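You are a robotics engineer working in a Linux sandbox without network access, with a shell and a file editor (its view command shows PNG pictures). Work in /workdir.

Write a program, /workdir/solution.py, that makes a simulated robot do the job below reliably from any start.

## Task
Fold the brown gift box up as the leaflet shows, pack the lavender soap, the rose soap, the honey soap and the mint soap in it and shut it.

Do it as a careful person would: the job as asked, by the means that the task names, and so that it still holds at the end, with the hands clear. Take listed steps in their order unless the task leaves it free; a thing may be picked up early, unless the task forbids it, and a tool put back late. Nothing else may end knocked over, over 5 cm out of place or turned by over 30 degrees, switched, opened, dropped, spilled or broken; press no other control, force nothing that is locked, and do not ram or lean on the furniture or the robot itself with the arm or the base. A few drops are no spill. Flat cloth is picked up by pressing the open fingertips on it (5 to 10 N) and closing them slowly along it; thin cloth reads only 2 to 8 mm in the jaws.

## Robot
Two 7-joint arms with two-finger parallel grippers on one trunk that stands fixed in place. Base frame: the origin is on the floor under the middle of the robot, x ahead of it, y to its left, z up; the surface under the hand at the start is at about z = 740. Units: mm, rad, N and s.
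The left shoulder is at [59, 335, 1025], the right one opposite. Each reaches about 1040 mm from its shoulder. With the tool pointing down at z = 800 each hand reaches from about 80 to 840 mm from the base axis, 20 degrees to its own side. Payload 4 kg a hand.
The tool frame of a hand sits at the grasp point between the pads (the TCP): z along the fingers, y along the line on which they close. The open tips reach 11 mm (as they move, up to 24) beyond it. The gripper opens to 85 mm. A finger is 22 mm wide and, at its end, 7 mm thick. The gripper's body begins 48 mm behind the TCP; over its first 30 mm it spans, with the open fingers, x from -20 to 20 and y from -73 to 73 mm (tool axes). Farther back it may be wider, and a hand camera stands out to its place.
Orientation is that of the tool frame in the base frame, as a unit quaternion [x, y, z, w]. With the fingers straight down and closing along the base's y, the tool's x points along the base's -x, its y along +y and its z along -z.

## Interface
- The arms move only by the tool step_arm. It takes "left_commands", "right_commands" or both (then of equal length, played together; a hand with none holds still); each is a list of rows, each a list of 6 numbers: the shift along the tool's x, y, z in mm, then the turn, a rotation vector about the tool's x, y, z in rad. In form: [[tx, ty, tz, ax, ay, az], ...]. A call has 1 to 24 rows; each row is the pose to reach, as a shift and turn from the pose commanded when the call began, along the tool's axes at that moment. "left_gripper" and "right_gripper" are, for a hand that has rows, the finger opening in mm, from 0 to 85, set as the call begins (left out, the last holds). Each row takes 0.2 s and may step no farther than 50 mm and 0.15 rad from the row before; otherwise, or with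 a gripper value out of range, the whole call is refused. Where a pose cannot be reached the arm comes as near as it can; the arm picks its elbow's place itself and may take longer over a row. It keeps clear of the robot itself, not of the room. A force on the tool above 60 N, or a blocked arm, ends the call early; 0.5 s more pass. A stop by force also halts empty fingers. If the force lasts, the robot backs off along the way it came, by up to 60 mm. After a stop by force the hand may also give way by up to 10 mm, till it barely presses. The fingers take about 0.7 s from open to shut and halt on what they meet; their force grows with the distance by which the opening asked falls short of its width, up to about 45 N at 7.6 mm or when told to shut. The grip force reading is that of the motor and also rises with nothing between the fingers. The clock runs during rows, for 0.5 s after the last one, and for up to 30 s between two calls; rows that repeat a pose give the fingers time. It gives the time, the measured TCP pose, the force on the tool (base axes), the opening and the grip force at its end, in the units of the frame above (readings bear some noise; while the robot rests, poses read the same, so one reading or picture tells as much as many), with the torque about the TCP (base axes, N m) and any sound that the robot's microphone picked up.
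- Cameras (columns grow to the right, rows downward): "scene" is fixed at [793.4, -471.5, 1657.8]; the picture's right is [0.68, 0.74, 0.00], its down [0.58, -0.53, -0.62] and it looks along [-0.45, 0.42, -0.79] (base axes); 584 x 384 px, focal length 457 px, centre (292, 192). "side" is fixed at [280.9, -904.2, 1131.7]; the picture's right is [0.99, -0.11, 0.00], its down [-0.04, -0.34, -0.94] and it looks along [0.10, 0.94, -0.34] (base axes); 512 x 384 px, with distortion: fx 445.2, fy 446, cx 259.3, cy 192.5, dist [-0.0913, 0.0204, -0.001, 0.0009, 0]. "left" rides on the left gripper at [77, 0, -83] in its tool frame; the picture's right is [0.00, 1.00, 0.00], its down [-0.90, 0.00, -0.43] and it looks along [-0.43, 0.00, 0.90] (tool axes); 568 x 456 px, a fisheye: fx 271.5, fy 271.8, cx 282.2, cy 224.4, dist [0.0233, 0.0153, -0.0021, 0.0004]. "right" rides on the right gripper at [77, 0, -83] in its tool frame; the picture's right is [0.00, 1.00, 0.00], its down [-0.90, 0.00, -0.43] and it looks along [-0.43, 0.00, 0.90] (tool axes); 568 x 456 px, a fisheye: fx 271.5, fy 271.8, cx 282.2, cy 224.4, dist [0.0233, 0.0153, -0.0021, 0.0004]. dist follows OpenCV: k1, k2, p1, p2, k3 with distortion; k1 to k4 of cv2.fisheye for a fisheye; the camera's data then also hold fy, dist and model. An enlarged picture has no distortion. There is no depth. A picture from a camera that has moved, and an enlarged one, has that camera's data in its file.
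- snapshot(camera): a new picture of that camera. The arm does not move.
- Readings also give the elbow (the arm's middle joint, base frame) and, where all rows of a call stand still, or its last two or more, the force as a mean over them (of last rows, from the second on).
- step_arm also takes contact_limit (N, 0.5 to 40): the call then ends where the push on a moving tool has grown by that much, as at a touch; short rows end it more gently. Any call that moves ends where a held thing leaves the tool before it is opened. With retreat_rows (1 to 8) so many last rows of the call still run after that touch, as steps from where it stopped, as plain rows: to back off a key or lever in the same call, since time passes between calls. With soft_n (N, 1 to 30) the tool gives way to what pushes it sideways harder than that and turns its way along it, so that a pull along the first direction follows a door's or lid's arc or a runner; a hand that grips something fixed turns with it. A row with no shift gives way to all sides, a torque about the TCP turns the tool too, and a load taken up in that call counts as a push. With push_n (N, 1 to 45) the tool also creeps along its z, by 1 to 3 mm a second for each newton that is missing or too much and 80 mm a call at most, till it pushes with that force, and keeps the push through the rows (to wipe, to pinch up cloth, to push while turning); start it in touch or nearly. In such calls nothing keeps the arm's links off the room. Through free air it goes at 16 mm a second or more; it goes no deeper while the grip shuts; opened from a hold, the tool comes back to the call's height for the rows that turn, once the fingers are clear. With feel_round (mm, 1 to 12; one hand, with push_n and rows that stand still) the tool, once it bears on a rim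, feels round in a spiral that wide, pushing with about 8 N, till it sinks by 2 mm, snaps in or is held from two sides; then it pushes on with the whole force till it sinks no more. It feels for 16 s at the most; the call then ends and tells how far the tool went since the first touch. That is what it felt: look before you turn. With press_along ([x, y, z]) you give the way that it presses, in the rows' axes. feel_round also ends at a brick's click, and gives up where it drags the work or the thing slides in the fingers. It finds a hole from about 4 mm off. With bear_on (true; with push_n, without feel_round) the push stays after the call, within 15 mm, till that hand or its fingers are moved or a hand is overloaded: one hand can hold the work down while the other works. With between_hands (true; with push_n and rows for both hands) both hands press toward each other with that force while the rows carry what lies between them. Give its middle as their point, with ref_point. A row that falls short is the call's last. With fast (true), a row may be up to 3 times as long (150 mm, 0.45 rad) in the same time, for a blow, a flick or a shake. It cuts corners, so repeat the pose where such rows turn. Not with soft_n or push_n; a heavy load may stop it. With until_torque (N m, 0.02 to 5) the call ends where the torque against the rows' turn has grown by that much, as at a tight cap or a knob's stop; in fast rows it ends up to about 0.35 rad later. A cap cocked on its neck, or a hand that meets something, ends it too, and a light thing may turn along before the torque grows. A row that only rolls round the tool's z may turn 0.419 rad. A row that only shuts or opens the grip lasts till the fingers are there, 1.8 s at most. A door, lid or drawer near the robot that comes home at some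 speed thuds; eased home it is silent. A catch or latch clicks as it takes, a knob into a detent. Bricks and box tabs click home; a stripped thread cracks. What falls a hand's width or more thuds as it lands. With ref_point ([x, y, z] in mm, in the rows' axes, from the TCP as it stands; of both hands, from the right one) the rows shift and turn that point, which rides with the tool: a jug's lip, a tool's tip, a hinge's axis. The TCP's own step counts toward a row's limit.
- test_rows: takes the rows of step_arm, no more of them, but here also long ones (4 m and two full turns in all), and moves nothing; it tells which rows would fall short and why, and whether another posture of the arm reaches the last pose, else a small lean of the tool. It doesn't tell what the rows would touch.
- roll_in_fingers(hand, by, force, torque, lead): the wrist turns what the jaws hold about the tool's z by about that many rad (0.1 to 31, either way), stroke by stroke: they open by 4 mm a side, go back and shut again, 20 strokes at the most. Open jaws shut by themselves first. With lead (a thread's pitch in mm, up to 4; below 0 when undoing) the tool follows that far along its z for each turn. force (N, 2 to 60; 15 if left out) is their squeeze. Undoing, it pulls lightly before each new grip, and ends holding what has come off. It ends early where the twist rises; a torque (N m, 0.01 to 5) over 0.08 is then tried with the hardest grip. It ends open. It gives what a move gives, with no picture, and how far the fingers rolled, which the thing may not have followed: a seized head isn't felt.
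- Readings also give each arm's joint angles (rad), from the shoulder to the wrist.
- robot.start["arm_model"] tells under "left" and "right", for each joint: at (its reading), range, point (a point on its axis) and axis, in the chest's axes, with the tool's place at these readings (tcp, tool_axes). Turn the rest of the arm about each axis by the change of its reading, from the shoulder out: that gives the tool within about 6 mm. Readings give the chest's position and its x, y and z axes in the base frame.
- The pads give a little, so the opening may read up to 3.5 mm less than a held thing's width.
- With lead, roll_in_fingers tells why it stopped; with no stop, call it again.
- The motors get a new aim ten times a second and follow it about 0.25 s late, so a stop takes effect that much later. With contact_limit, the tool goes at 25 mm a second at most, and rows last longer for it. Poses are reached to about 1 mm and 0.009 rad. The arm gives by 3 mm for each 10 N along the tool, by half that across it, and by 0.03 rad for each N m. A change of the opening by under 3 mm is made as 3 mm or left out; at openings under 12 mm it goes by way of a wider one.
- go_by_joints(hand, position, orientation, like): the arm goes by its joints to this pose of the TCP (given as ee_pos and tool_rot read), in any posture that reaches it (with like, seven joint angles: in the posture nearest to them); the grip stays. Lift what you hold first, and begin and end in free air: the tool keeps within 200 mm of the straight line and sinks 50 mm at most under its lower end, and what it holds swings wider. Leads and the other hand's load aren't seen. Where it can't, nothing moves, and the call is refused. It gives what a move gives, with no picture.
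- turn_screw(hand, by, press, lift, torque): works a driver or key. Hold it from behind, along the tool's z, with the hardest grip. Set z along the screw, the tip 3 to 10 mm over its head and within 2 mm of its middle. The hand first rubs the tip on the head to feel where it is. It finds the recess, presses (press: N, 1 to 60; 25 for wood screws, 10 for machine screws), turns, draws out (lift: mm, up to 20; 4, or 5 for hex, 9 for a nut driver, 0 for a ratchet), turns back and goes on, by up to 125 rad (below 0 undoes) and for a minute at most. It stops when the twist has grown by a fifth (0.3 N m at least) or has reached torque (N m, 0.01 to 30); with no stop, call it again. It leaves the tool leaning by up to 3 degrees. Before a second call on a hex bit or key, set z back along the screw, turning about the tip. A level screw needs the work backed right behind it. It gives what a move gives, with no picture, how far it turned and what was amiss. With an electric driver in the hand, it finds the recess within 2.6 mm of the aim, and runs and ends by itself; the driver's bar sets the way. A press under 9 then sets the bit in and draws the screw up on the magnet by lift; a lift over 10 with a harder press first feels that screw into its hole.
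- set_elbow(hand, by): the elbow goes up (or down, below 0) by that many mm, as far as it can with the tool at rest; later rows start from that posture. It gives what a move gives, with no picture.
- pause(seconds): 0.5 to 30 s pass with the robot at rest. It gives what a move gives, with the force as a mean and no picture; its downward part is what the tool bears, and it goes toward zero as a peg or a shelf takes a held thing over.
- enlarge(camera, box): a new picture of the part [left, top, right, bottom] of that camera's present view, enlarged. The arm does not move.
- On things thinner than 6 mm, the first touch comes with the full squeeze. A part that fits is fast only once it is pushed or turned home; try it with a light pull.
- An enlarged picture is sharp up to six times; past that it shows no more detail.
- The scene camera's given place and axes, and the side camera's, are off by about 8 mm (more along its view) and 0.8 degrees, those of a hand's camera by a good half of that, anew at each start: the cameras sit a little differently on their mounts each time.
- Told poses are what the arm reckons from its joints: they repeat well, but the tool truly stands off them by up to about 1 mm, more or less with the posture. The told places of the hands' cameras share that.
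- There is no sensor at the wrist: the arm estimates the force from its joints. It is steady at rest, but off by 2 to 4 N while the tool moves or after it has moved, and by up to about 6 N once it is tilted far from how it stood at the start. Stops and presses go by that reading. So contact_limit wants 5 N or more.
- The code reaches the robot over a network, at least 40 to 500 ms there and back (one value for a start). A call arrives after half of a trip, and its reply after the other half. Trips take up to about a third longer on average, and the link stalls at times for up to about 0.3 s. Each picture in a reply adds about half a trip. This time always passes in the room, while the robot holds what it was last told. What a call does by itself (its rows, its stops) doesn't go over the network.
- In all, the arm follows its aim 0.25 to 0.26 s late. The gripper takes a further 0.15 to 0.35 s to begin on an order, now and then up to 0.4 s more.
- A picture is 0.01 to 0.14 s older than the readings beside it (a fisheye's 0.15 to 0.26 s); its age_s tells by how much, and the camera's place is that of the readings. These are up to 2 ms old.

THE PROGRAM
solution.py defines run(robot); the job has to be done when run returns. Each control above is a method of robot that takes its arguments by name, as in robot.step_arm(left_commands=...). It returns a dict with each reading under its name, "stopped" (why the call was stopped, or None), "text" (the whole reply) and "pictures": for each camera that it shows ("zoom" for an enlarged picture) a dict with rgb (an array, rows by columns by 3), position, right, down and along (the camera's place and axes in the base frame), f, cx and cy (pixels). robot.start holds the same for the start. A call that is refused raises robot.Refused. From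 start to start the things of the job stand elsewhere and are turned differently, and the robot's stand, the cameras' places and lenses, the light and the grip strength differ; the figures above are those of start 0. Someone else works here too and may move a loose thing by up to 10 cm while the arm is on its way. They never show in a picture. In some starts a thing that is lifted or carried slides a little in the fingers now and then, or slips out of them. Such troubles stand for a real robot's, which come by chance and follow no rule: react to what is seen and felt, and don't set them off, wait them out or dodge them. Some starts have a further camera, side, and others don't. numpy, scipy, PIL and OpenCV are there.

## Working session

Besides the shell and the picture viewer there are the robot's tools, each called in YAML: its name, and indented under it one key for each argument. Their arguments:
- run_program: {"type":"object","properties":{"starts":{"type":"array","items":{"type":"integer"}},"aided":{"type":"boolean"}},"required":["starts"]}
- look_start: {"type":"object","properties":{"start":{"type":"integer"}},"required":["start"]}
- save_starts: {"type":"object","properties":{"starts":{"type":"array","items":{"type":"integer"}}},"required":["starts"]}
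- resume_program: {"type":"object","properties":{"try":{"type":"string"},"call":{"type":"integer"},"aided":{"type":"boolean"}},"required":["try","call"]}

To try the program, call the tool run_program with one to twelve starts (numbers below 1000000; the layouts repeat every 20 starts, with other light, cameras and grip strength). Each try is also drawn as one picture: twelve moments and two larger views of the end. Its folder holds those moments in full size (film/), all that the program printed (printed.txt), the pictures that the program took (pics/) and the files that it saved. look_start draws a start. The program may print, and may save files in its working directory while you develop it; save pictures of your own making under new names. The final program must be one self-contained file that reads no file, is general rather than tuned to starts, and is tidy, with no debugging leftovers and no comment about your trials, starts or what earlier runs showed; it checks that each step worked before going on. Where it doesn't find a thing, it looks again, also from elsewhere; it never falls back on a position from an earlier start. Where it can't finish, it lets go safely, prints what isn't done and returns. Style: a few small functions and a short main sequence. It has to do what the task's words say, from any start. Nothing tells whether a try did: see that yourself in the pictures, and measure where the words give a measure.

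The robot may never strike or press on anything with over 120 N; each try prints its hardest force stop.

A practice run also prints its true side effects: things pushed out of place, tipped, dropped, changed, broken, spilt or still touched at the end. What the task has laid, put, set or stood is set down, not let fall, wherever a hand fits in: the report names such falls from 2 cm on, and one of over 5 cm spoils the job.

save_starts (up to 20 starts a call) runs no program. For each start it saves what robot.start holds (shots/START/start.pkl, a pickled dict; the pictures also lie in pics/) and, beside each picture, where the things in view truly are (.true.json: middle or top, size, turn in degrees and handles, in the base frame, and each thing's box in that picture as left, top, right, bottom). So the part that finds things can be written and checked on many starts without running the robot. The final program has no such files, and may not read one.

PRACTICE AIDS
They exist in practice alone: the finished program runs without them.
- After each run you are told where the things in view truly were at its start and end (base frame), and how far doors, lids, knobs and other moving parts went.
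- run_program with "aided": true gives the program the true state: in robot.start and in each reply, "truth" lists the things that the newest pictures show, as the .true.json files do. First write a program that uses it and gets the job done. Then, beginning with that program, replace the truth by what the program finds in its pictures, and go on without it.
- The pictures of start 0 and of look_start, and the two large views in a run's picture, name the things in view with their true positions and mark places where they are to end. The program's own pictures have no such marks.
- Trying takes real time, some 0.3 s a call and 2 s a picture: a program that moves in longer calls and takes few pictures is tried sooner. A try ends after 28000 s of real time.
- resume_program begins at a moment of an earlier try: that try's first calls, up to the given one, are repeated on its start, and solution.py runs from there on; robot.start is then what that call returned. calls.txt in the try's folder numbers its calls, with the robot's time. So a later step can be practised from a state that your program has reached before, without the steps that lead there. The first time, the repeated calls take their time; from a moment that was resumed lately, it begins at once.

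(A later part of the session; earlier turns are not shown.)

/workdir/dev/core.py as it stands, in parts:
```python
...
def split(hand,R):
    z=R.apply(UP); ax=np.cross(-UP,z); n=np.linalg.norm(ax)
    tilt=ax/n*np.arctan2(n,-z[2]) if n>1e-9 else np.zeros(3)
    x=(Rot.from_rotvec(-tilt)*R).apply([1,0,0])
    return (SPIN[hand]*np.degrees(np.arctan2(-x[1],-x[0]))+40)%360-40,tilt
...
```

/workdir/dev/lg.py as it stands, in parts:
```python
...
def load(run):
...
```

run_program:
  starts: [31,34,32,30,41,43,44,46]
  aided: true

```text
start 31: the program ran to its end; ended at 1095 s after 580 calls; force stops 0; side effects: none; picture: runs/040_start31/film.png
truly, at the start (base frame, mm): brown gift box middle [498.0, 64.0, 741.0], turned 149.0 degrees; lavender soap middle [391.0, 308.0, 749.0], turned 176.0 degrees; brown gift box inside top [498.0, 63.0, 743.0], turned 149.0 degrees; rose soap middle [676.0, 339.0, 749.0], turned 140.0 degrees; honey soap middle [471.0, -337.0, 749.0], turned 139.0 degrees; mint soap middle [581.0, -333.0, 749.0], turned -66.0 degrees; brown gift box right front ear middle [466.0, 209.0, 741.0], turned to -0.0 degrees (shut 90.0, open 0.0); brown gift box front wall middle [554.0, 156.0, 741.0], turned to -0.0 degrees (shut 90.0, open 0.0); brown gift box wall top middle [568.0, 181.0, 741.0], turned to -0.0 degrees (shut 90.0, open 0.0); brown gift box inner wall middle [583.0, 205.0, 741.0], turned to 0.0 degrees (shut 90.0, open 0.0); brown gift box right side middle [411.0, 117.0, 741.0], turned to -0.0 degrees (shut 90.0, open 0.0); brown gift box left front ear middle [641.0, 104.0, 741.0], turned to -0.0 degrees (shut 90.0, open 0.0); brown gift box left side middle [586.0, 12.0, 741.0], turned to -0.0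 degrees (shut 90.0, open 0.0); brown gift box left lid wing middle [468.0, -165.0, 741.0], turned to 0.0 degrees (shut 90.0, open 0.0); brown gift box lid middle [391.0, -115.0, 741.0], turned to 0.0 degrees (shut 90.0, open 0.0); brown gift box back wall middle [443.0, -28.0, 741.0], turned to -0.0 degrees (shut 90.0, open 0.0)
truly, at the end (base frame, mm): brown gift box middle [464.0, 46.0, 741.0], turned 180.0 degrees; lavender soap middle [434.0, 74.0, 752.0], turned -90.0 degrees; brown gift box inside top [464.0, 44.0, 743.0], turned 180.0 degrees; rose soap middle [434.0, 13.0, 752.0], turned -90.0 degrees; honey soap middle [492.0, 74.0, 752.0], turned 90.0 degrees; mint soap middle [492.0, 11.0, 752.0], turned -90.0 degrees; brown gift box wall top middle [464.0, 124.0, 793.0], turned to 87.2 degrees (shut 90.0, open 0.0); brown gift box front wall middle [464.0, 128.0, 767.0], turned to 89.4 degrees (shut 90.0, open 0.0); brown gift box right front ear middle [416.0, 124.0, 767.0], turned to 89.6 degrees (shut 90.0, open 0.0); brown gift box inner wall middle [464.0, 120.0, 768.0], turned to 92.0 degrees (shut 90.0, open 0.0); brown gift box lid flap middle [464.0, 116.0, 767.0], turned to 85.6 degrees (shut 90.0, open 0.0); brown gift box left front ear middle [511.0, 124.0, 767.0], turned to 89.6 degrees (shut 90.0, open 0.0); brown gift box lid middle [464.0, 39.0, 790.0], turned to 94.2 degrees (shut 90.0, open 0.0); brown gift box right side middle [387.0, 46.0, 767.0], turned to 89.6 degrees (shut 90.0, open 0.0); brown gift box back wall middle [463.0, -37.0, 767.0], turned to 87.7 degrees (shut 90.0, open 0.0); brown gift box right lid wing middle [393.0, 41.0, 770.0], turned to 94.8 degrees (shut 90.0, open 0.0)
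truly, parts that move: brown gift box right front ear turns from 90 (shut) to 0 (open) degrees: -0 at the start, -0 to 136.5 on the way, 89.6 at the end; brown gift box front wall turns from 90 (shut) to 0 (open) degrees: -0 at the start, -0 to 90.6 on the way, 89.4 at the end; brown gift box wall top turns from 90 (shut) to 0 (open) degrees: -0 at the start, -0 to 96.8 on the way, 87.2 at the end; brown gift box inner wall turns from 90 (shut) to 0 (open) degrees: 0 at the start, 0 to 109.6 on the way, 92 at the end; brown gift box right side turns from 90 (shut) to 0 (open) degrees: -0 at the start, -0 to 134.1 on the way, 89.6 at the end; brown gift box left front ear turns from 90 (shut) to 0 (open) degrees: -0 at the start, -0 to 132.4 on the way, 89.6 at the end; brown gift box left side turns from 90 (shut) to 0 (open) degrees: -0 at the start, -0 to 133.6 on the way, 89.6 at the end; brown gift box left lid wing turns from 90 (shut) to 0 (open) degrees: 0 at the start, 0 to 159.9 on the way, 94.5 at the end
clear_way: the mint soap slipped out of the fingers
pack_soaps: the rose soap slipped out of the fingers
pack_soaps: the honey soap slipped out of the fingers

start 34: the program ran to its end; ended at 944 s after 550 calls; force stops 0; side effects: none; picture: runs/040_start34/film.png
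truly, at the start (base frame, mm): brown gift box middle [522.0, -46.0, 741.0], turned -153.0 degrees; lavender soap middle [425.0, 223.0, 749.0], turned 79.0 degrees; brown gift box inside top [523.0, -47.0, 743.0], turned -153.0 degrees; rose soap middle [581.0, 341.0, 749.0], turned 0.0 degrees; honey soap middle [481.0, -369.0, 749.0], turned -87.0 degrees; mint soap middle [359.0, -236.0, 749.0], turned 84.0 degrees; brown gift box left front ear middle [564.0, 96.0, 741.0], turned to -0.0 degrees (shut 90.0, open 0.0); brown gift box inner wall middle [447.0, 101.0, 741.0], turned to 0.0 degrees (shut 90.0, open 0.0); brown gift box right back ear middle [480.0, -187.0, 741.0], turned to 0.0 degrees (shut 90.0, open 0.0); brown gift box wall top middle [460.0, 75.0, 741.0], turned to -0.0 degrees (shut 90.0, open 0.0); brown gift box right lid wing middle [537.0, -277.0, 741.0], turned to 0.0 degrees (shut 90.0, open 0.0); brown gift box front wall middle [473.0, 50.0, 741.0], turned to -0.0 degrees (shut 90.0, open 0.0); brown gift box back wall middle [571.0, -141.0, 741.0], turned to -0.0 degrees (shut 90.0, open 0.0); brown gift box lid middle [617.0, -232.0, 741.0], turned to 0.0 degrees (shut 90.0, open 0.0); brown gift box right side middle [431.0, -92.0, 741.0], turned to -0.0 degrees (shut 90.0, open 0.0); brown gift box left side middle [613.0, 1.0, 741.0], turned to -0.0 degrees (shut 90.0, open 0.0)
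truly, at the end (base frame, mm): brown gift box middle [471.0, 50.0, 741.0], turned -180.0 degrees; lavender soap middle [442.0, 82.0, 752.0], turned 90.0 degrees; brown gift box inside top [471.0, 49.0, 743.0], turned -180.0 degrees; rose soap middle [442.0, 19.0, 752.0], turned 92.0 degrees; honey soap middle [499.0, 81.0, 752.0], turned -89.0 degrees; mint soap middle [499.0, 18.0, 752.0], turned 91.0 degrees; brown gift box wall top middle [470.0, 129.0, 793.0], turned to 86.7 degrees (shut 90.0, open 0.0); brown gift box front wall middle [470.0, 132.0, 767.0], turned to 89.4 degrees (shut 90.0, open 0.0); brown gift box right front ear middle [423.0, 129.0, 767.0], turned to 89.6 degrees (shut 90.0, open 0.0); brown gift box inner wall middle [470.0, 125.0, 768.0], turned to 92.5 degrees (shut 90.0, open 0.0); brown gift box lid flap middle [470.0, 121.0, 767.0], turned to 85.8 degrees (shut 90.0, open 0.0); brown gift box left front ear middle [518.0, 129.0, 767.0], turned to 89.6 degrees (shut 90.0, open 0.0); brown gift box lid middle [471.0, 43.0, 790.0], turned to 93.9 degrees (shut 90.0, open 0.0); brown gift box right side middle [394.0, 50.0, 767.0], turned to 89.8 degrees (shut 90.0, open 0.0); brown gift box right lid wing middle [400.0, 46.0, 771.0], turned to 95.3 degrees (shut 90.0, open 0.0); brown gift box back wall middle [471.0, -32.0, 767.0], turned to 87.6 degrees (shut 90.0, open 0.0)
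truly, parts that move: brown gift box left front ear turns from 90 (shut) to 0 (open) degrees: -0 at the start, -0.2 to 131.8 on the way, 89.6 at the end; brown gift box inner wall turns from 90 (shut) to 0 (open) degrees: 0 at the start, 0 to 109.5 on the way, 92.5 at the end; brown gift box right back ear turns from 90 (shut) to 0 (open) degrees: 0 at the start, 0 to 167.9 on the way, 89.5 at the end; brown gift box wall top turns from 90 (shut) to 0 (open) degrees: -0 at the start, -0 to 97.5 on the way, 86.7 at the end; brown gift box right lid wing turns from 90 (shut) to 0 (open) degrees: 0 at the start, 0 to 161.2 on the way, 95.3 at the end; brown gift box front wall turns from 90 (shut) to 0 (open) degrees: -0 at the start, -0 to 90.6 on the way, 89.4 at the end; brown gift box back wall turns from 90 (shut) to 0 (open) degrees: -0 at the start, -0 to 90.7 on the way, 87.6 at the end; brown gift box lid turns from 90 (shut) to 0 (open) degrees: 0 at the start, -0.8 to 93.9 on the way, 93.9 at the end
pack_soaps: the mint soap is not in sight

start 32: the program ran to its end; ended at 1077 s after 563 calls; force stops 0; side effects: none; picture: runs/040_start32/film.png
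truly, at the start (base frame, mm): brown gift box middle [536.0, 161.0, 741.0], turned 155.0 degrees; lavender soap middle [744.0, 315.0, 749.0], turned -116.0 degrees; brown gift box inside top [535.0, 159.0, 743.0], turned 155.0 degrees; rose soap middle [519.0, 398.0, 749.0], turned 4.0 degrees; honey soap middle [411.0, -236.0, 749.0], turned -6.0 degrees; mint soap middle [518.0, -228.0, 749.0], turned 12.0 degrees; brown gift box right front ear middle [489.0, 301.0, 741.0], turned to -0.0 degrees (shut 90.0, open 0.0); brown gift box right side middle [443.0, 204.0, 741.0], turned to -0.0 degrees (shut 90.0, open 0.0); brown gift box front wall middle [581.0, 258.0, 741.0], turned to -0.0 degrees (shut 90.0, open 0.0); brown gift box wall top middle [593.0, 284.0, 741.0], turned to -0.0 degrees (shut 90.0, open 0.0); brown gift box inner wall middle [605.0, 310.0, 741.0], turned to 0.0 degrees (shut 90.0, open 0.0); brown gift box right back ear middle [399.0, 107.0, 741.0], turned to 0.0 degrees (shut 90.0, open 0.0); brown gift box lid flap middle [407.0, -118.0, 741.0], turned to 0.0 degrees (shut 90.0, open 0.0); brown gift box lid middle [448.0, -29.0, 741.0], turned to 0.0 degrees (shut 90.0, open 0.0); brown gift box left lid wing middle [530.0, -71.0, 741.0], turned to 0.0 degrees (shut 90.0, open 0.0); brown gift box back wall middle [491.0, 63.0, 741.0], turned to -0.0 degrees (shut 90.0, open 0.0)
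truly, at the end (base frame, mm): brown gift box middle [468.0, 45.0, 741.0], turned 179.0 degrees; lavender soap middle [440.0, 76.0, 752.0], turned -90.0 degrees; brown gift box inside top [468.0, 43.0, 743.0], turned 179.0 degrees; rose soap middle [438.0, 15.0, 752.0], turned 89.0 degrees; honey soap middle [497.0, 76.0, 752.0], turned -91.0 degrees; mint soap middle [494.0, 12.0, 752.0], turned -91.0 degrees; brown gift box wall top middle [469.0, 124.0, 793.0], turned to 87.3 degrees (shut 90.0, open 0.0); brown gift box front wall middle [469.0, 127.0, 767.0], turned to 89.4 degrees (shut 90.0, open 0.0); brown gift box right front ear middle [422.0, 124.0, 767.0], turned to 89.6 degrees (shut 90.0, open 0.0); brown gift box inner wall middle [469.0, 120.0, 768.0], turned to 91.8 degrees (shut 90.0, open 0.0); brown gift box lid flap middle [469.0, 115.0, 768.0], turned to 86.0 degrees (shut 90.0, open 0.0); brown gift box left front ear middle [516.0, 123.0, 767.0], turned to 89.6 degrees (shut 90.0, open 0.0); brown gift box lid middle [468.0, 38.0, 791.0], turned to 93.7 degrees (shut 90.0, open 0.0); brown gift box right side middle [391.0, 46.0, 767.0], turned to 89.7 degrees (shut 90.0, open 0.0); brown gift box back wall middle [466.0, -38.0, 767.0], turned to 87.6 degrees (shut 90.0, open 0.0); brown gift box right lid wing middle [397.0, 42.0, 771.0], turned to 94.4 degrees (shut 90.0, open 0.0)
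truly, parts that move: brown gift box right front ear turns from 90 (shut) to 0 (open) degrees: -0 at the start, -0 to 132 on the way, 89.6 at the end; brown gift box right side turns from 90 (shut) to 0 (open) degrees: -0 at the start, -0 to 133.7 on the way, 89.7 at the end; brown gift box front wall turns from 90 (shut) to 0 (open) degrees: -0 at the start, -0 to 90.6 on the way, 89.4 at the end; brown gift box wall top turns from 90 (shut) to 0 (open) degrees: -0 at the start, -0 to 97.4 on the way, 87.3 at the end; brown gift box inner wall turns from 90 (shut) to 0 (open) degrees: 0 at the start, 0 to 109.4 on the way, 91.8 at the end; brown gift box right back ear turns from 90 (shut) to 0 (open) degrees: 0 at the start, 0 to 168.4 on the way, 89.5 at the end; brown gift box lid flap turns from 90 (shut) to 0 (open) degrees: 0 at the start, 0 to 103.2 on the way, 86 at the end; brown gift box lid turns from 90 (shut) to 0 (open) degrees: 0 at the start, -0.8 to 93.7 on the way, 93.7 at the end
fold_side: the near side is not folded far enough
pack_soaps: the rose soap slipped out of the fingers

start 30: the program ran to its end; ended at 829 s after 475 calls; force stops 0; side effects: none; picture: runs/040_start30/film.png
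truly, at the start (base frame, mm): brown gift box middle [571.0, 63.0, 741.0], turned 158.0 degrees; lavender soap middle [626.0, 404.0, 749.0], turned 150.0 degrees; brown gift box inside top [570.0, 62.0, 743.0], turned 158.0 degrees; rose soap middle [476.0, 404.0, 749.0], turned 137.0 degrees; honey soap middle [535.0, -335.0, 749.0], turned 131.0 degrees; mint soap middle [666.0, -197.0, 749.0], turned 141.0 degrees; brown gift box lid middle [492.0, -131.0, 741.0], turned to 0.0 degrees (shut 90.0, open 0.0); brown gift box left lid wing middle [576.0, -168.0, 741.0], turned to 0.0 degrees (shut 90.0, open 0.0); brown gift box lid flap middle [455.0, -221.0, 741.0], turned to 0.0 degrees (shut 90.0, open 0.0); brown gift box right front ear middle [517.0, 201.0, 741.0], turned to -0.0 degrees (shut 90.0, open 0.0); brown gift box inner wall middle [633.0, 216.0, 741.0], turned to 0.0 degrees (shut 90.0, open 0.0); brown gift box right lid wing middle [406.0, -99.0, 741.0], turned to 0.0 degrees (shut 90.0, open 0.0); brown gift box back wall middle [530.0, -36.0, 741.0], turned to -0.0 degrees (shut 90.0, open 0.0); brown gift box left back ear middle [625.0, -74.0, 741.0], turned to 0.0 degrees (shut 90.0, open 0.0); brown gift box wall top middle [622.0, 189.0, 741.0], turned to -0.0 degrees (shut 90.0, open 0.0); brown gift box front wall middle [611.0, 163.0, 741.0], turned to -0.0 degrees (shut 90.0, open 0.0)
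truly, at the end (base frame, mm): brown gift box middle [466.0, 47.0, 741.0], turned -180.0 degrees; lavender soap middle [438.0, 78.0, 752.0], turned -89.0 degrees; brown gift box inside top [466.0, 45.0, 743.0], turned -180.0 degrees; rose soap middle [439.0, 15.0, 752.0], turned -89.0 degrees; honey soap middle [497.0, 77.0, 752.0], turned 90.0 degrees; mint soap middle [497.0, 16.0, 752.0], turned 90.0 degrees; brown gift box wall top middle [466.0, 126.0, 793.0], turned to 87.4 degrees (shut 90.0, open 0.0); brown gift box front wall middle [466.0, 129.0, 767.0], turned to 89.4 degrees (shut 90.0, open 0.0); brown gift box right front ear middle [419.0, 125.0, 767.0], turned to 89.6 degrees (shut 90.0, open 0.0); brown gift box inner wall middle [466.0, 122.0, 768.0], turned to 91.8 degrees (shut 90.0, open 0.0); brown gift box lid flap middle [466.0, 117.0, 767.0], turned to 85.5 degrees (shut 90.0, open 0.0); brown gift box left front ear middle [513.0, 126.0, 767.0], turned to 89.6 degrees (shut 90.0, open 0.0); brown gift box lid middle [466.0, 40.0, 790.0], turned to 94.2 degrees (shut 90.0, open 0.0); brown gift box right side middle [390.0, 47.0, 767.0], turned to 90.0 degrees (shut 90.0, open 0.0); brown gift box right lid wing middle [396.0, 42.0, 770.0], turned to 94.5 degrees (shut 90.0, open 0.0); brown gift box back wall middle [467.0, -36.0, 767.0], turned to 87.7 degrees (shut 90.0, open 0.0)
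truly, parts that move: brown gift box lid turns from 90 (shut) to 0 (open) degrees: 0 at the start, -0.9 to 94.2 on the way, 94.2 at the end; brown gift box left lid wing turns from 90 (shut) to 0 (open) degrees: 0 at the start, 0 to 160.7 on the way, 94.9 at the end; brown gift box lid flap turns from 90 (shut) to 0 (open) degrees: 0 at the start, 0 to 100.2 on the way, 85.5 at the end; brown gift box right front ear turns from 90 (shut) to 0 (open) degrees: -0 at the start, -0 to 133.8 on the way, 89.6 at the end; brown gift box inner wall turns from 90 (shut) to 0 (open) degrees: 0 at the start, 0 to 108.9 on the way, 91.8 at the end; brown gift box right lid wing turns from 90 (shut) to 0 (open) degrees: 0 at the start, 0 to 159.9 on the way, 94.5 at the end; brown gift box back wall turns from 90 (shut) to 0 (open) degrees: -0 at the start, -0 to 90.8 on the way, 87.7 at the end; brown gift box left back ear turns from 90 (shut) to 0 (open) degrees: 0 at the start, 0 to 168.7 on the way, 89.6 at the end

start 41: the program ran to its end; ended at 856 s after 489 calls; force stops 0; side effects: none; picture: runs/040_start41/film.png
truly, at the start (base frame, mm): brown gift box middle [503.0, 82.0, 741.0], turned -172.0 degrees; lavender soap middle [442.0, 359.0, 749.0], turned -158.0 degrees; brown gift box inside top [504.0, 80.0, 743.0], turned -172.0 degrees; rose soap middle [673.0, 315.0, 749.0], turned -50.0 degrees; honey soap middle [557.0, -333.0, 749.0], turned -180.0 degrees; mint soap middle [441.0, -329.0, 749.0], turned -81.0 degrees; brown gift box lid middle [533.0, -125.0, 741.0], turned to 0.0 degrees (shut 90.0, open 0.0); brown gift box lid flap middle [546.0, -222.0, 741.0], turned to 0.0 degrees (shut 90.0, open 0.0); brown gift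 box right lid wing middle [442.0, -141.0, 741.0], turned to 0.0 degrees (shut 90.0, open 0.0); brown gift box left lid wing middle [624.0, -116.0, 741.0], turned to 0.0 degrees (shut 90.0, open 0.0); brown gift box back wall middle [518.0, -24.0, 741.0], turned to -0.0 degrees (shut 90.0, open 0.0); brown gift box inner wall middle [480.0, 245.0, 741.0], turned to 0.0 degrees (shut 90.0, open 0.0); brown gift box wall top middle [484.0, 217.0, 741.0], turned to -0.0 degrees (shut 90.0, open 0.0); brown gift box front wall middle [488.0, 188.0, 741.0], turned to -0.0 degrees (shut 90.0, open 0.0); brown gift box right back ear middle [417.0, -38.0, 741.0], turned to 0.0 degrees (shut 90.0, open 0.0); brown gift box left front ear middle [589.0, 203.0, 741.0], turned to -0.0 degrees (shut 90.0, open 0.0)
truly, at the end (base frame, mm): brown gift box middle [468.0, 49.0, 741.0], turned 178.0 degrees; lavender soap middle [441.0, 82.0, 752.0], turned -91.0 degrees; brown gift box inside top [468.0, 48.0, 743.0], turned 178.0 degrees; rose soap middle [440.0, 21.0, 752.0], turned 89.0 degrees; honey soap middle [500.0, 81.0, 752.0], turned 89.0 degrees; mint soap middle [497.0, 19.0, 752.0], turned -92.0 degrees; brown gift box wall top middle [470.0, 128.0, 793.0], turned to 86.8 degrees (shut 90.0, open 0.0); brown gift box front wall middle [470.0, 131.0, 767.0], turned to 89.4 degrees (shut 90.0, open 0.0); brown gift box right front ear middle [423.0, 129.0, 767.0], turned to 89.6 degrees (shut 90.0, open 0.0); brown gift box inner wall middle [470.0, 124.0, 768.0], turned to 92.4 degrees (shut 90.0, open 0.0); brown gift box lid flap middle [470.0, 120.0, 768.0], turned to 86.0 degrees (shut 90.0, open 0.0); brown gift box left front ear middle [518.0, 127.0, 767.0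], turned to 89.6 degrees (shut 90.0, open 0.0); brown gift box lid middle [468.0, 42.0, 791.0], turned to 93.7 degrees (shut 90.0, open 0.0); brown gift box right side middle [392.0, 51.0, 767.0], turned to 89.9 degrees (shut 90.0, open 0.0); brown gift box right lid wing middle [398.0, 47.0, 771.0], turned to 94.8 degrees (shut 90.0, open 0.0); brown gift box back wall middle [466.0, -33.0, 767.0], turned to 87.7 degrees (shut 90.0, open 0.0)
truly, parts that move: brown gift box lid turns from 90 (shut) to 0 (open) degrees: 0 at the start, -0.9 to 93.7 on the way, 93.7 at the end; brown gift box lid flap turns from 90 (shut) to 0 (open) degrees: 0 at the start, 0 to 102.8 on the way, 86 at the end; brown gift box right lid wing turns from 90 (shut) to 0 (open) degrees: 0 at the start, 0 to 160.3 on the way, 94.8 at the end; brown gift box left lid wing turns from 90 (shut) to 0 (open) degrees: 0 at the start, 0 to 162 on the way, 96 at the end; brown gift box back wall turns from 90 (shut) to 0 (open) degrees: -0 at the start, -0.1 to 90.8 on the way, 87.7 at the end; brown gift box inner wall turns from 90 (shut) to 0 (open) degrees: 0 at the start, 0 to 108.7 on the way, 92.4 at the end; brown gift box wall top turns from 90 (shut) to 0 (open) degrees: -0 at the start, -0 to 97 on the way, 86.8 at the end; brown gift box front wall turns from 90 (shut) to 0 (open) degrees: -0 at the start, -0 to 90.6 on the way, 89.4 at the end

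start 43: the program ran to its end; ended at 840 s after 441 calls; force stops 0; side effects: none; picture: runs/040_start43/film.png
truly, at the start (base frame, mm): brown gift box middle [459.0, 27.0, 741.0], turned 171.0 degrees; lavender soap middle [440.0, 362.0, 749.0], turned 138.0 degrees; brown gift box inside top [458.0, 25.0, 743.0], turned 171.0 degrees; rose soap middle [590.0, 426.0, 749.0], turned 49.0 degrees; honey soap middle [530.0, -395.0, 749.0], turned 178.0 degrees; mint soap middle [639.0, -420.0, 749.0], turned -152.0 degrees; brown gift box inner wall middle [485.0, 190.0, 741.0], turned to 0.0 degrees (shut 90.0, open 0.0); brown gift box wall top middle [481.0, 161.0, 741.0], turned to -0.0 degrees (shut 90.0, open 0.0); brown gift box front wall middle [476.0, 133.0, 741.0], turned to -0.0 degrees (shut 90.0, open 0.0); brown gift box left lid wing middle [514.0, -198.0, 741.0], turned to 0.0 degrees (shut 90.0, open 0.0); brown gift box lid flap middle [409.0, -275.0, 741.0], turned to 0.0 degrees (shut 90.0, open 0.0); brown gift box left front ear middle [577.0, 116.0, 741.0], turned to -0.0 degrees (shut 90.0, open 0.0); brown gift box lid middle [424.0, -179.0, 741.0], turned to 0.0 degrees (shut 90.0, open 0.0); brown gift box right front ear middle [376.0, 150.0, 741.0], turned to -0.0 degrees (shut 90.0, open 0.0); brown gift box left back ear middle [542.0, -95.0, 741.0], turned to 0.0 degrees (shut 90.0, open 0.0); brown gift box back wall middle [441.0, -79.0, 741.0], turned to -0.0 degrees (shut 90.0, open 0.0)
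truly, at the end (base frame, mm): brown gift box middle [466.0, 48.0, 741.0], turned 178.0 degrees; lavender soap middle [440.0, 81.0, 752.0], turned -92.0 degrees; brown gift box inside top [466.0, 46.0, 743.0], turned 178.0 degrees; rose soap middle [437.0, 17.0, 752.0], turned 88.0 degrees; honey soap middle [498.0, 79.0, 752.0], turned 88.0 degrees; mint soap middle [495.0, 17.0, 752.0], turned 88.0 degrees; brown gift box wall top middle [469.0, 126.0, 793.0], turned to 87.7 degrees (shut 90.0, open 0.0); brown gift box front wall middle [469.0, 130.0, 767.0], turned to 89.4 degrees (shut 90.0, open 0.0); brown gift box right front ear middle [422.0, 128.0, 767.0], turned to 89.6 degrees (shut 90.0, open 0.0); brown gift box inner wall middle [469.0, 122.0, 768.0], turned to 91.5 degrees (shut 90.0, open 0.0); brown gift box lid flap middle [469.0, 118.0, 767.0], turned to 85.8 degrees (shut 90.0, open 0.0); brown gift box left front ear middle [516.0, 124.0, 767.0], turned to 89.6 degrees (shut 90.0, open 0.0); brown gift box lid middle [466.0, 41.0, 790.0], turned to 94.0 degrees (shut 90.0, open 0.0); brown gift box right side middle [389.0, 51.0, 767.0], turned to 89.6 degrees (shut 90.0, open 0.0); brown gift box right lid wing middle [396.0, 46.0, 771.0], turned to 94.6 degrees (shut 90.0, open 0.0); brown gift box back wall middle [463.0, -35.0, 767.0], turned to 87.7 degrees (shut 90.0, open 0.0)
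truly, parts that move: brown gift box inner wall turns from 90 (shut) to 0 (open) degrees: 0 at the start, 0 to 109.7 on the way, 91.5 at the end; brown gift box wall top turns from 90 (shut) to 0 (open) degrees: -0 at the start, -0 to 96.9 on the way, 87.7 at the end; brown gift box front wall turns from 90 (shut) to 0 (open) degrees: -0 at the start, -0 to 90.6 on the way, 89.4 at the end; brown gift box left lid wing turns from 90 (shut) to 0 (open) degrees: 0 at the start, 0 to 163.2 on the way, 96.7 at the end; brown gift box lid flap turns from 90 (shut) to 0 (open) degrees: 0 at the start, 0 to 102.7 on the way, 85.8 at the end; brown gift box left front ear turns from 90 (shut) to 0 (open) degrees: -0 at the start, -0.2 to 129.5 on the way, 89.6 at the end; brown gift box lid turns from 90 (shut) to 0 (open) degrees: 0 at the start, -0.9 to 94 on the way, 94 at the end; brown gift box right front ear turns from 90 (shut) to 0 (open) degrees: -0 at the start, -0 to 130.6 on the way, 89.6 at the end

start 44: the program ran to its end; ended at 866 s after 479 calls; force stops 0; side effects: none; picture: runs/040_start44/film.png
truly, at the start (base frame, mm): brown gift box middle [556.0, 10.0, 741.0], turned 174.0 degrees; lavender soap middle [439.0, 338.0, 749.0], turned -58.0 degrees; brown gift box inside top [556.0, 8.0, 743.0], turned 174.0 degrees; rose soap middle [466.0, 245.0, 749.0], turned 139.0 degrees; honey soap middle [452.0, -376.0, 749.0], turned -37.0 degrees; mint soap middle [638.0, -446.0, 749.0], turned -121.0 degrees; brown gift box wall top middle [571.0, 145.0, 741.0], turned to -0.0 degrees (shut 90.0, open 0.0); brown gift box inner wall middle [575.0, 174.0, 741.0], turned to 0.0 degrees (shut 90.0, open 0.0); brown gift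 box right front ear middle [467.0, 128.0, 741.0], turned to -0.0 degrees (shut 90.0, open 0.0); brown gift box front wall middle [568.0, 117.0, 741.0], turned to -0.0 degrees (shut 90.0, open 0.0); brown gift box lid middle [533.0, -198.0, 741.0], turned to 0.0 degrees (shut 90.0, open 0.0); brown gift box right lid wing middle [442.0, -191.0, 741.0], turned to 0.0 degrees (shut 90.0, open 0.0); brown gift box lid flap middle [522.0, -295.0, 741.0], turned to 0.0 degrees (shut 90.0, open 0.0); brown gift box back wall middle [544.0, -96.0, 741.0], turned to -0.0 degrees (shut 90.0, open 0.0); brown gift box right side middle [455.0, 22.0, 741.0], turned to -0.0 degrees (shut 90.0, open 0.0); brown gift box left lid wing middle [624.0, -211.0, 741.0], turned to 0.0 degrees (shut 90.0, open 0.0)
truly, at the end (base frame, mm): brown gift box middle [467.0, 45.0, 741.0], turned 179.0 degrees; lavender soap middle [440.0, 77.0, 752.0], turned 90.0 degrees; brown gift box inside top [467.0, 43.0, 743.0], turned 179.0 degrees; rose soap middle [439.0, 15.0, 752.0], turned -90.0 degrees; honey soap middle [498.0, 75.0, 752.0], turned -91.0 degrees; mint soap middle [496.0, 13.0, 752.0], turned 89.0 degrees; brown gift box wall top middle [468.0, 124.0, 793.0], turned to 87.1 degrees (shut 90.0, open 0.0); brown gift box front wall middle [468.0, 127.0, 767.0], turned to 89.4 degrees (shut 90.0, open 0.0); brown gift box right front ear middle [421.0, 124.0, 767.0], turned to 89.6 degrees (shut 90.0, open 0.0); brown gift box inner wall middle [468.0, 120.0, 768.0], turned to 92.1 degrees (shut 90.0, open 0.0); brown gift box lid flap middle [468.0, 115.0, 766.0], turned to 85.5 degrees (shut 90.0, open 0.0); brown gift box left front ear middle [515.0, 123.0, 767.0], turned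 to 89.6 degrees (shut 90.0, open 0.0); brown gift box lid middle [467.0, 38.0, 790.0], turned to 94.3 degrees (shut 90.0, open 0.0); brown gift box right side middle [390.0, 46.0, 767.0], turned to 89.7 degrees (shut 90.0, open 0.0); brown gift box back wall middle [466.0, -38.0, 767.0], turned to 87.7 degrees (shut 90.0, open 0.0); brown gift box right lid wing middle [396.0, 42.0, 770.0], turned to 93.5 degrees (shut 90.0, open 0.0)
truly, parts that move: brown gift box wall top turns from 90 (shut) to 0 (open) degrees: -0 at the start, -0 to 97 on the way, 87.1 at the end; brown gift box inner wall turns from 90 (shut) to 0 (open) degrees: 0 at the start, 0 to 109.6 on the way, 92.1 at the end; brown gift box right front ear turns from 90 (shut) to 0 (open) degrees: -0 at the start, -0 to 133 on the way, 89.6 at the end; brown gift box front wall turns from 90 (shut) to 0 (open) degrees: -0 at the start, -0 to 90.6 on the way, 89.4 at the end; brown gift box lid turns from 90 (shut) to 0 (open) degrees: 0 at the start, -1 to 94.3 on the way, 94.3 at the end; brown gift box right lid wing turns from 90 (shut) to 0 (open) degrees: 0 at the start, 0 to 158.3 on the way, 93.5 at the end; brown gift box lid flap turns from 90 (shut) to 0 (open) degrees: 0 at the start, 0 to 99.2 on the way, 85.5 at the end; brown gift box back wall turns from 90 (shut) to 0 (open) degrees: -0 at the start, -0.2 to 90.8 on the way, 87.7 at the end

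start 46: the program ran to its end; ended at 1150 s after 544 calls; force stops 0; side effects: none; picture: runs/040_start46/film.png
truly, at the start (base frame, mm): brown gift box middle [439.0, -4.0, 741.0], turned -163.0 degrees; lavender soap middle [424.0, 295.0, 749.0], turned -60.0 degrees; brown gift box inside top [440.0, -6.0, 743.0], turned -163.0 degrees; rose soap middle [564.0, 237.0, 749.0], turned 124.0 degrees; honey soap middle [482.0, -421.0, 749.0], turned -132.0 degrees; mint soap middle [274.0, -300.0, 749.0], turned 26.0 degrees; brown gift box left front ear middle [506.0, 128.0, 741.0], turned to -0.0 degrees (shut 90.0, open 0.0); brown gift box inner wall middle [392.0, 153.0, 741.0], turned to 0.0 degrees (shut 90.0, open 0.0); brown gift box wall top middle [400.0, 126.0, 741.0], turned to -0.0 degrees (shut 90.0, open 0.0); brown gift box front wall middle [409.0, 98.0, 741.0], turned to -0.0 degrees (shut 90.0, open 0.0); brown gift box lid middle [500.0, -205.0, 741.0], turned to 0.0 degrees (shut 90.0, open 0.0); brown gift box lid flap middle [528.0, -298.0, 741.0], turned to 0.0 degrees (shut 90.0, open 0.0); brown gift box right lid wing middle [413.0, -234.0, 741.0], turned to 0.0 degrees (shut 90.0, open 0.0); brown gift box left side middle [537.0, 25.0, 741.0], turned to -0.0 degrees (shut 90.0, open 0.0); brown gift box left lid wing middle [589.0, -182.0, 741.0], turned to 0.0 degrees (shut 90.0, open 0.0); brown gift box back wall middle [470.0, -107.0, 741.0], turned to -0.0 degrees (shut 90.0, open 0.0)
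truly, at the end (base frame, mm): brown gift box middle [459.0, 56.0, 741.0], turned 179.0 degrees; lavender soap middle [430.0, 88.0, 752.0], turned 89.0 degrees; brown gift box inside top [459.0, 54.0, 743.0], turned 179.0 degrees; rose soap middle [430.0, 25.0, 752.0], turned -92.0 degrees; honey soap middle [487.0, 85.0, 752.0], turned 89.0 degrees; mint soap middle [486.0, 22.0, 752.0], turned -91.0 degrees; brown gift box wall top middle [461.0, 134.0, 793.0], turned to 87.5 degrees (shut 90.0, open 0.0); brown gift box front wall middle [461.0, 138.0, 767.0], turned to 89.4 degrees (shut 90.0, open 0.0); brown gift box right front ear middle [413.0, 135.0, 767.0], turned to 89.6 degrees (shut 90.0, open 0.0); brown gift box inner wall middle [460.0, 130.0, 768.0], turned to 91.6 degrees (shut 90.0, open 0.0); brown gift box lid flap middle [460.0, 126.0, 767.0], turned to 85.7 degrees (shut 90.0, open 0.0); brown gift box left front ear middle [508.0, 133.0, 767.0], turned to 89.6 degrees (shut 90.0, open 0.0); brown gift box lid middle [459.0, 49.0, 790.0], turned to 94.0 degrees (shut 90.0, open 0.0); brown gift box right side middle [382.0, 58.0, 767.0], turned to 89.7 degrees (shut 90.0, open 0.0); brown gift box right lid wing middle [388.0, 53.0, 770.0], turned to 94.6 degrees (shut 90.0, open 0.0); brown gift box left side middle [535.0, 54.0, 767.0], turned to 89.6 degrees (shut 90.0, open 0.0)
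truly, parts that move: brown gift box left front ear turns from 90 (shut) to 0 (open) degrees: -0 at the start, -0.3 to 131 on the way, 89.6 at the end; brown gift box inner wall turns from 90 (shut) to 0 (open) degrees: 0 at the start, 0 to 108.8 on the way, 91.6 at the end; brown gift box wall top turns from 90 (shut) to 0 (open) degrees: -0 at the start, -0 to 97.1 on the way, 87.5 at the end; brown gift box front wall turns from 90 (shut) to 0 (open) degrees: -0 at the start, -0 to 90.6 on the way, 89.4 at the end; brown gift box lid turns from 90 (shut) to 0 (open) degrees: 0 at the start, -0.9 to 94 on the way, 94 at the end; brown gift box lid flap turns from 90 (shut) to 0 (open) degrees: 0 at the start, 0 to 104.8 on the way, 85.7 at the end; brown gift box right lid wing turns from 90 (shut) to 0 (open) degrees: 0 at the start, 0 to 159.7 on the way, 94.6 at the end; brown gift box left side turns from 90 (shut) to 0 (open) degrees: -0 at the start, -0 to 134.3 on the way, 89.6 at the end
pack_soaps: the lavender soap slipped out of the fingers
pack_soaps: the mint soap slipped out of the fingers
```

```bash
cd /workdir; cp final.py dev/final_040.py; python dev/l3.py 040 | grep -i "side"; python dev/l3.py 040 | grep -v side | awk '{print $1,$2,$3}' | sort | uniq -c | head -20; python - <<'E'
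import pickle,glob,numpy as np
L=pickle.load(open('runs/040_start32/log.pkl','rb'))
for i,e in enumerate(L):
    if e['call']=='go_by_joints': print(i,e['text'][:400].replace('\n',' | '))
print([ (i,e['text'].split('\n')[-1][:150]) for d in sorted(glob.glob('runs/040_*')) for i,e in enumerate(pickle.load(open(d+'/log.pkl','rb'))) if 'out of reach' in e.get('text','')])
E
```

```text
side far False 0/30 4 f -20 0 1 hold 34>34 lat 1 slid 3
side far False 0/32 7 f -7 1 11 hold 36>36 lat 3 slid 3
side far False 0/43 5 f -21 -4 3 hold 35>34 lat 2 slid 5
side far False 0/44 7 f -4 1 10 hold 34>36 lat 3 slid 3
side far False 0/46 4 f -22 -2 2 hold 36>37 lat 1 slid 3
side far True 0/31 3 f -20 -3 3 hold 36>36 lat 1 slid 3 54>24
side far True 0/34 2 f -18 -3 0 hold 36>36 lat 0 slid 1 55>24
side far True 0/41 3 f -19 -1 0 hold 34>34 lat 0 slid 2 56>25
side near False 0/32 6 f 26 -2 14 hold 31>28 lat -3 slid 12
side near True 0/30 5 f 24 -2 12 hold 33>30 lat -4 slid 8 63>28
side near True 0/31 4 f 24 2 12 hold 37>35 lat -1 slid 5 60>27
side near True 0/32 5 f 26 -0 13 hold 32>30 lat 1 slid 6 65>33
side near True 0/34 4 f 25 2 11 hold 36>34 lat -1 slid 4 59>26
side near True 0/41 4 f 22 1 8 hold 37>35 lat -1 slid 5 59>26
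side near True 0/43 3 f 23 -3 7 hold 38>37 lat -1 slid 2 57>25
side near True 0/44 6 f 22 3 8 hold 29>28 lat -2 slid 10 61>28
side near True 0/46 4 f 22 -1 8 hold 35>35 lat 0 slid 5 59>27
      1 flap True 0/30
      1 flap True 0/31
      1 flap True 0/32
      1 flap True 0/34
      1 flap True 0/41
      1 flap True 0/43
      1 flap True 0/44
      1 flap True 0/46
      8 wing far True
      8 wing near True
16 time: 30.4 | left_ee_pos: [469.4, 299.9, 1039.8] | left_tool_rot: [0.706, 0.708, -0.002, 0.001] | left_ft_force: [1.5, -0.9, 0.4] | left_ft_torque: [-0.04, 0.16, 0.08] | left_finger_gap: 85.2 | left_grip_force: 0.2 | left_joint angles: [-0.4, 0.323, -0.639, 1.56, 0.192, 1.325, -1.836] | left_elbow: [177.1, 387.1, 1424.9] | right_ee_pos: [470.3, -300.2, 1040.0] | right_tool_rot: [-0.707, 0.708, 0.0, 0.001] | right_ft_fo
[]
```

```bash
cd /workdir && cat dev/lg.py; python dev/lg.py 040_start34 | cut -c1-220
```

```text
"""lg.py RUN [regex of step] : timeline of a logged run"""
import sys,pickle,re,numpy as np,glob
SHORT={'right side':'Rs','left side':'Ls','right front ear':'Rfe','left front ear':'Lfe','right back ear':'Rbe','left back ear':'Lbe','front wall':'fw','wall top':'top','inner wall':'in','back wall':'bw','lid':'lid','right lid wing':'Rw','left lid wing':'Lw','lid flap':'flap'}
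def load(run):
    d=glob.glob(f'/workdir/runs/{run}')[0]; L=pickle.load(open(d+'/log.pkl','rb')); T={}
    for e in L:
        for t in e.get('truth') or []: T[t['name'].replace('brown gift box ','')]=t
        e['T']=dict(T); e['q']={v:round(T[k]['now']) for k,v in SHORT.items() if k in T}
        if 'brown gift box' in T: t=T['brown gift box']; e['place']=np.r_[t['centre'][:2],(t['yaw']+90)%180-90]; e['tilt']=t['tilt']
        names=[n for n,l in e['stack']]; e['step']=names[names.index('attempt')-1] if 'attempt' in names else names[-2] if len(names)>1 else ''
        e['where']=next((f'{n}:{l}' for n,l in e['stack'] if n not in('call','play','move','go','grip','wait','view')),'')
    return L
def line(i,e,last):
    q=' '.join(f'{k}={v}' for k,v in e['q'].items() if abs(v-last.get(k,0))>=2); last.update({k:v for k,v in e['q'].items() if abs(v-last.get(k,0))>=2})
    return f"{i} {e.get('time',0):.0f}s {e['where']} {q}"
def extra(e): return [l[:150] for l in e.get('text','').split('\n') if l and e['call']!='snapshot' and not l.startswith(('time','left_','right_','chest','left joints','right joints','stops so far'))]
if __name__=='__main__':
    L=load(sys.argv[1]); last={}; np.set_printoptions(precision=1,suppress=True)
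    if len(sys.argv)>2:
        a,b=map(int,sys.argv[2].split('-')); last=dict(L[a-1]['q'])
        for i in range(a,min(b+1,len(L))):
            e=L[i]
            if e['call']!='snapshot': print(line(i,e,last),'|',*e.get('place',np.zeros(3)).astype(int),*(['tilt',e['tilt']] if e.get('tilt') else []),*[np.round(e[h+'_ft_force']).astype(int) for h in('left','right')],*extra(e))
    else:
        errs=[]
        for i,e in enumerate(L):
            n=L[i+1] if i+1<len(L) else None
            if e['call']=='snapshot' and n and 'box' in n and 'place' in e and e['where'].startswith('locate') and not n['where'].startswith('locate'): errs.append((np.array(n['box'][1])-e['place'])*(e['tilt']<2))
            x=[l for l in extra(e) if 'contact' not in l] if i else []
            if x: print('   ',i,e['where'],*x)
            if n is None or n['step']!=e['step'] or [l for m,l in n['stack'] if m in('job','attempt')]!=[l for m,l in e['stack'] if m in('job','attempt')]:
                print(i,f"{e.get('time',0):.0f}s",e['step'],line(i,e,last).split(' ',3)[3],'|',*e.get('place',np.zeros(3)).astype(int),'err',*[np.array(errs)[np.abs(errs).argmax(0),[0,1,2]]] if errs else ''); errs=[]
        R={h:np.array(L[0]['arm_model'][h]['range']) for h in('left','right')}
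        for h in R:
            J=[(np.minimum(np.array(e[h+'_joint angles'])-R[h][:,0],R[h][:,1]-e[h+'_joint angles']),e['where']) for e in L if h+'_joint angles' in e]; M=np.array([j for j,w in J])
            print(h,[(k+1,round(M[:,k].min(),2),J[M[:,k].argmin()][1]) for k in range(7) if M[:,k].min()<.2])
0 0s   | 522 -46 27 err
15 0s survey  | 522 -46 27 err
63 97s clear_way  | 522 -46 27 err
94 0s fold_side Rs=79 | 516 -50 28 err [-0.3 -0.7  0.4]
107 0s slide  | 459 39 0 err [-0.4 -0.4  0.4]
136 0s fold_side Ls=79 | 458 39 0 err [ 0.6 -0.7  0.4]
216 0s fold_ear Rs=77 Ls=77 Rfe=68 Lfe=68 Rbe=99 Lbe=98 | 462 38 0 err [1.6 1.9 0.5]
    243 fold_front:708 heard: click, click
250 0s fold_front Rs=90 Ls=89 Rfe=90 Lfe=90 fw=89 top=87 in=92 | 464 41 1 err [-0.6  0.4  0.5]
273 463s fold_back_wall  | 464 41 0 err [-0.3 -0.2 -0.4]
300 506s fold_flap flap=48 | 467 41 0 err [-0.5 -0.4  0.5]
364 616s fold_wing bw=2 Rw=96 Lw=96 | 469 41 0 err [ 0.1 -0.2  0.4]
485 0s pack_soaps  | 469 41 0 err [1.2 2.  0.1]
486 813s withdraw  | 469 41 0 err
511 0s pack_soaps  | 469 41 0 err [0.9 1.5 0.1]
548 0s shut_lid Rbe=90 Lbe=90 bw=88 lid=94 flap=86 | 471 50 0 err [0.8 2.  0.5]
550 944s spread_hands  | 471 50 0 err
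left []
right [(4, np.float64(0.1), 'fold_front:686')]
```

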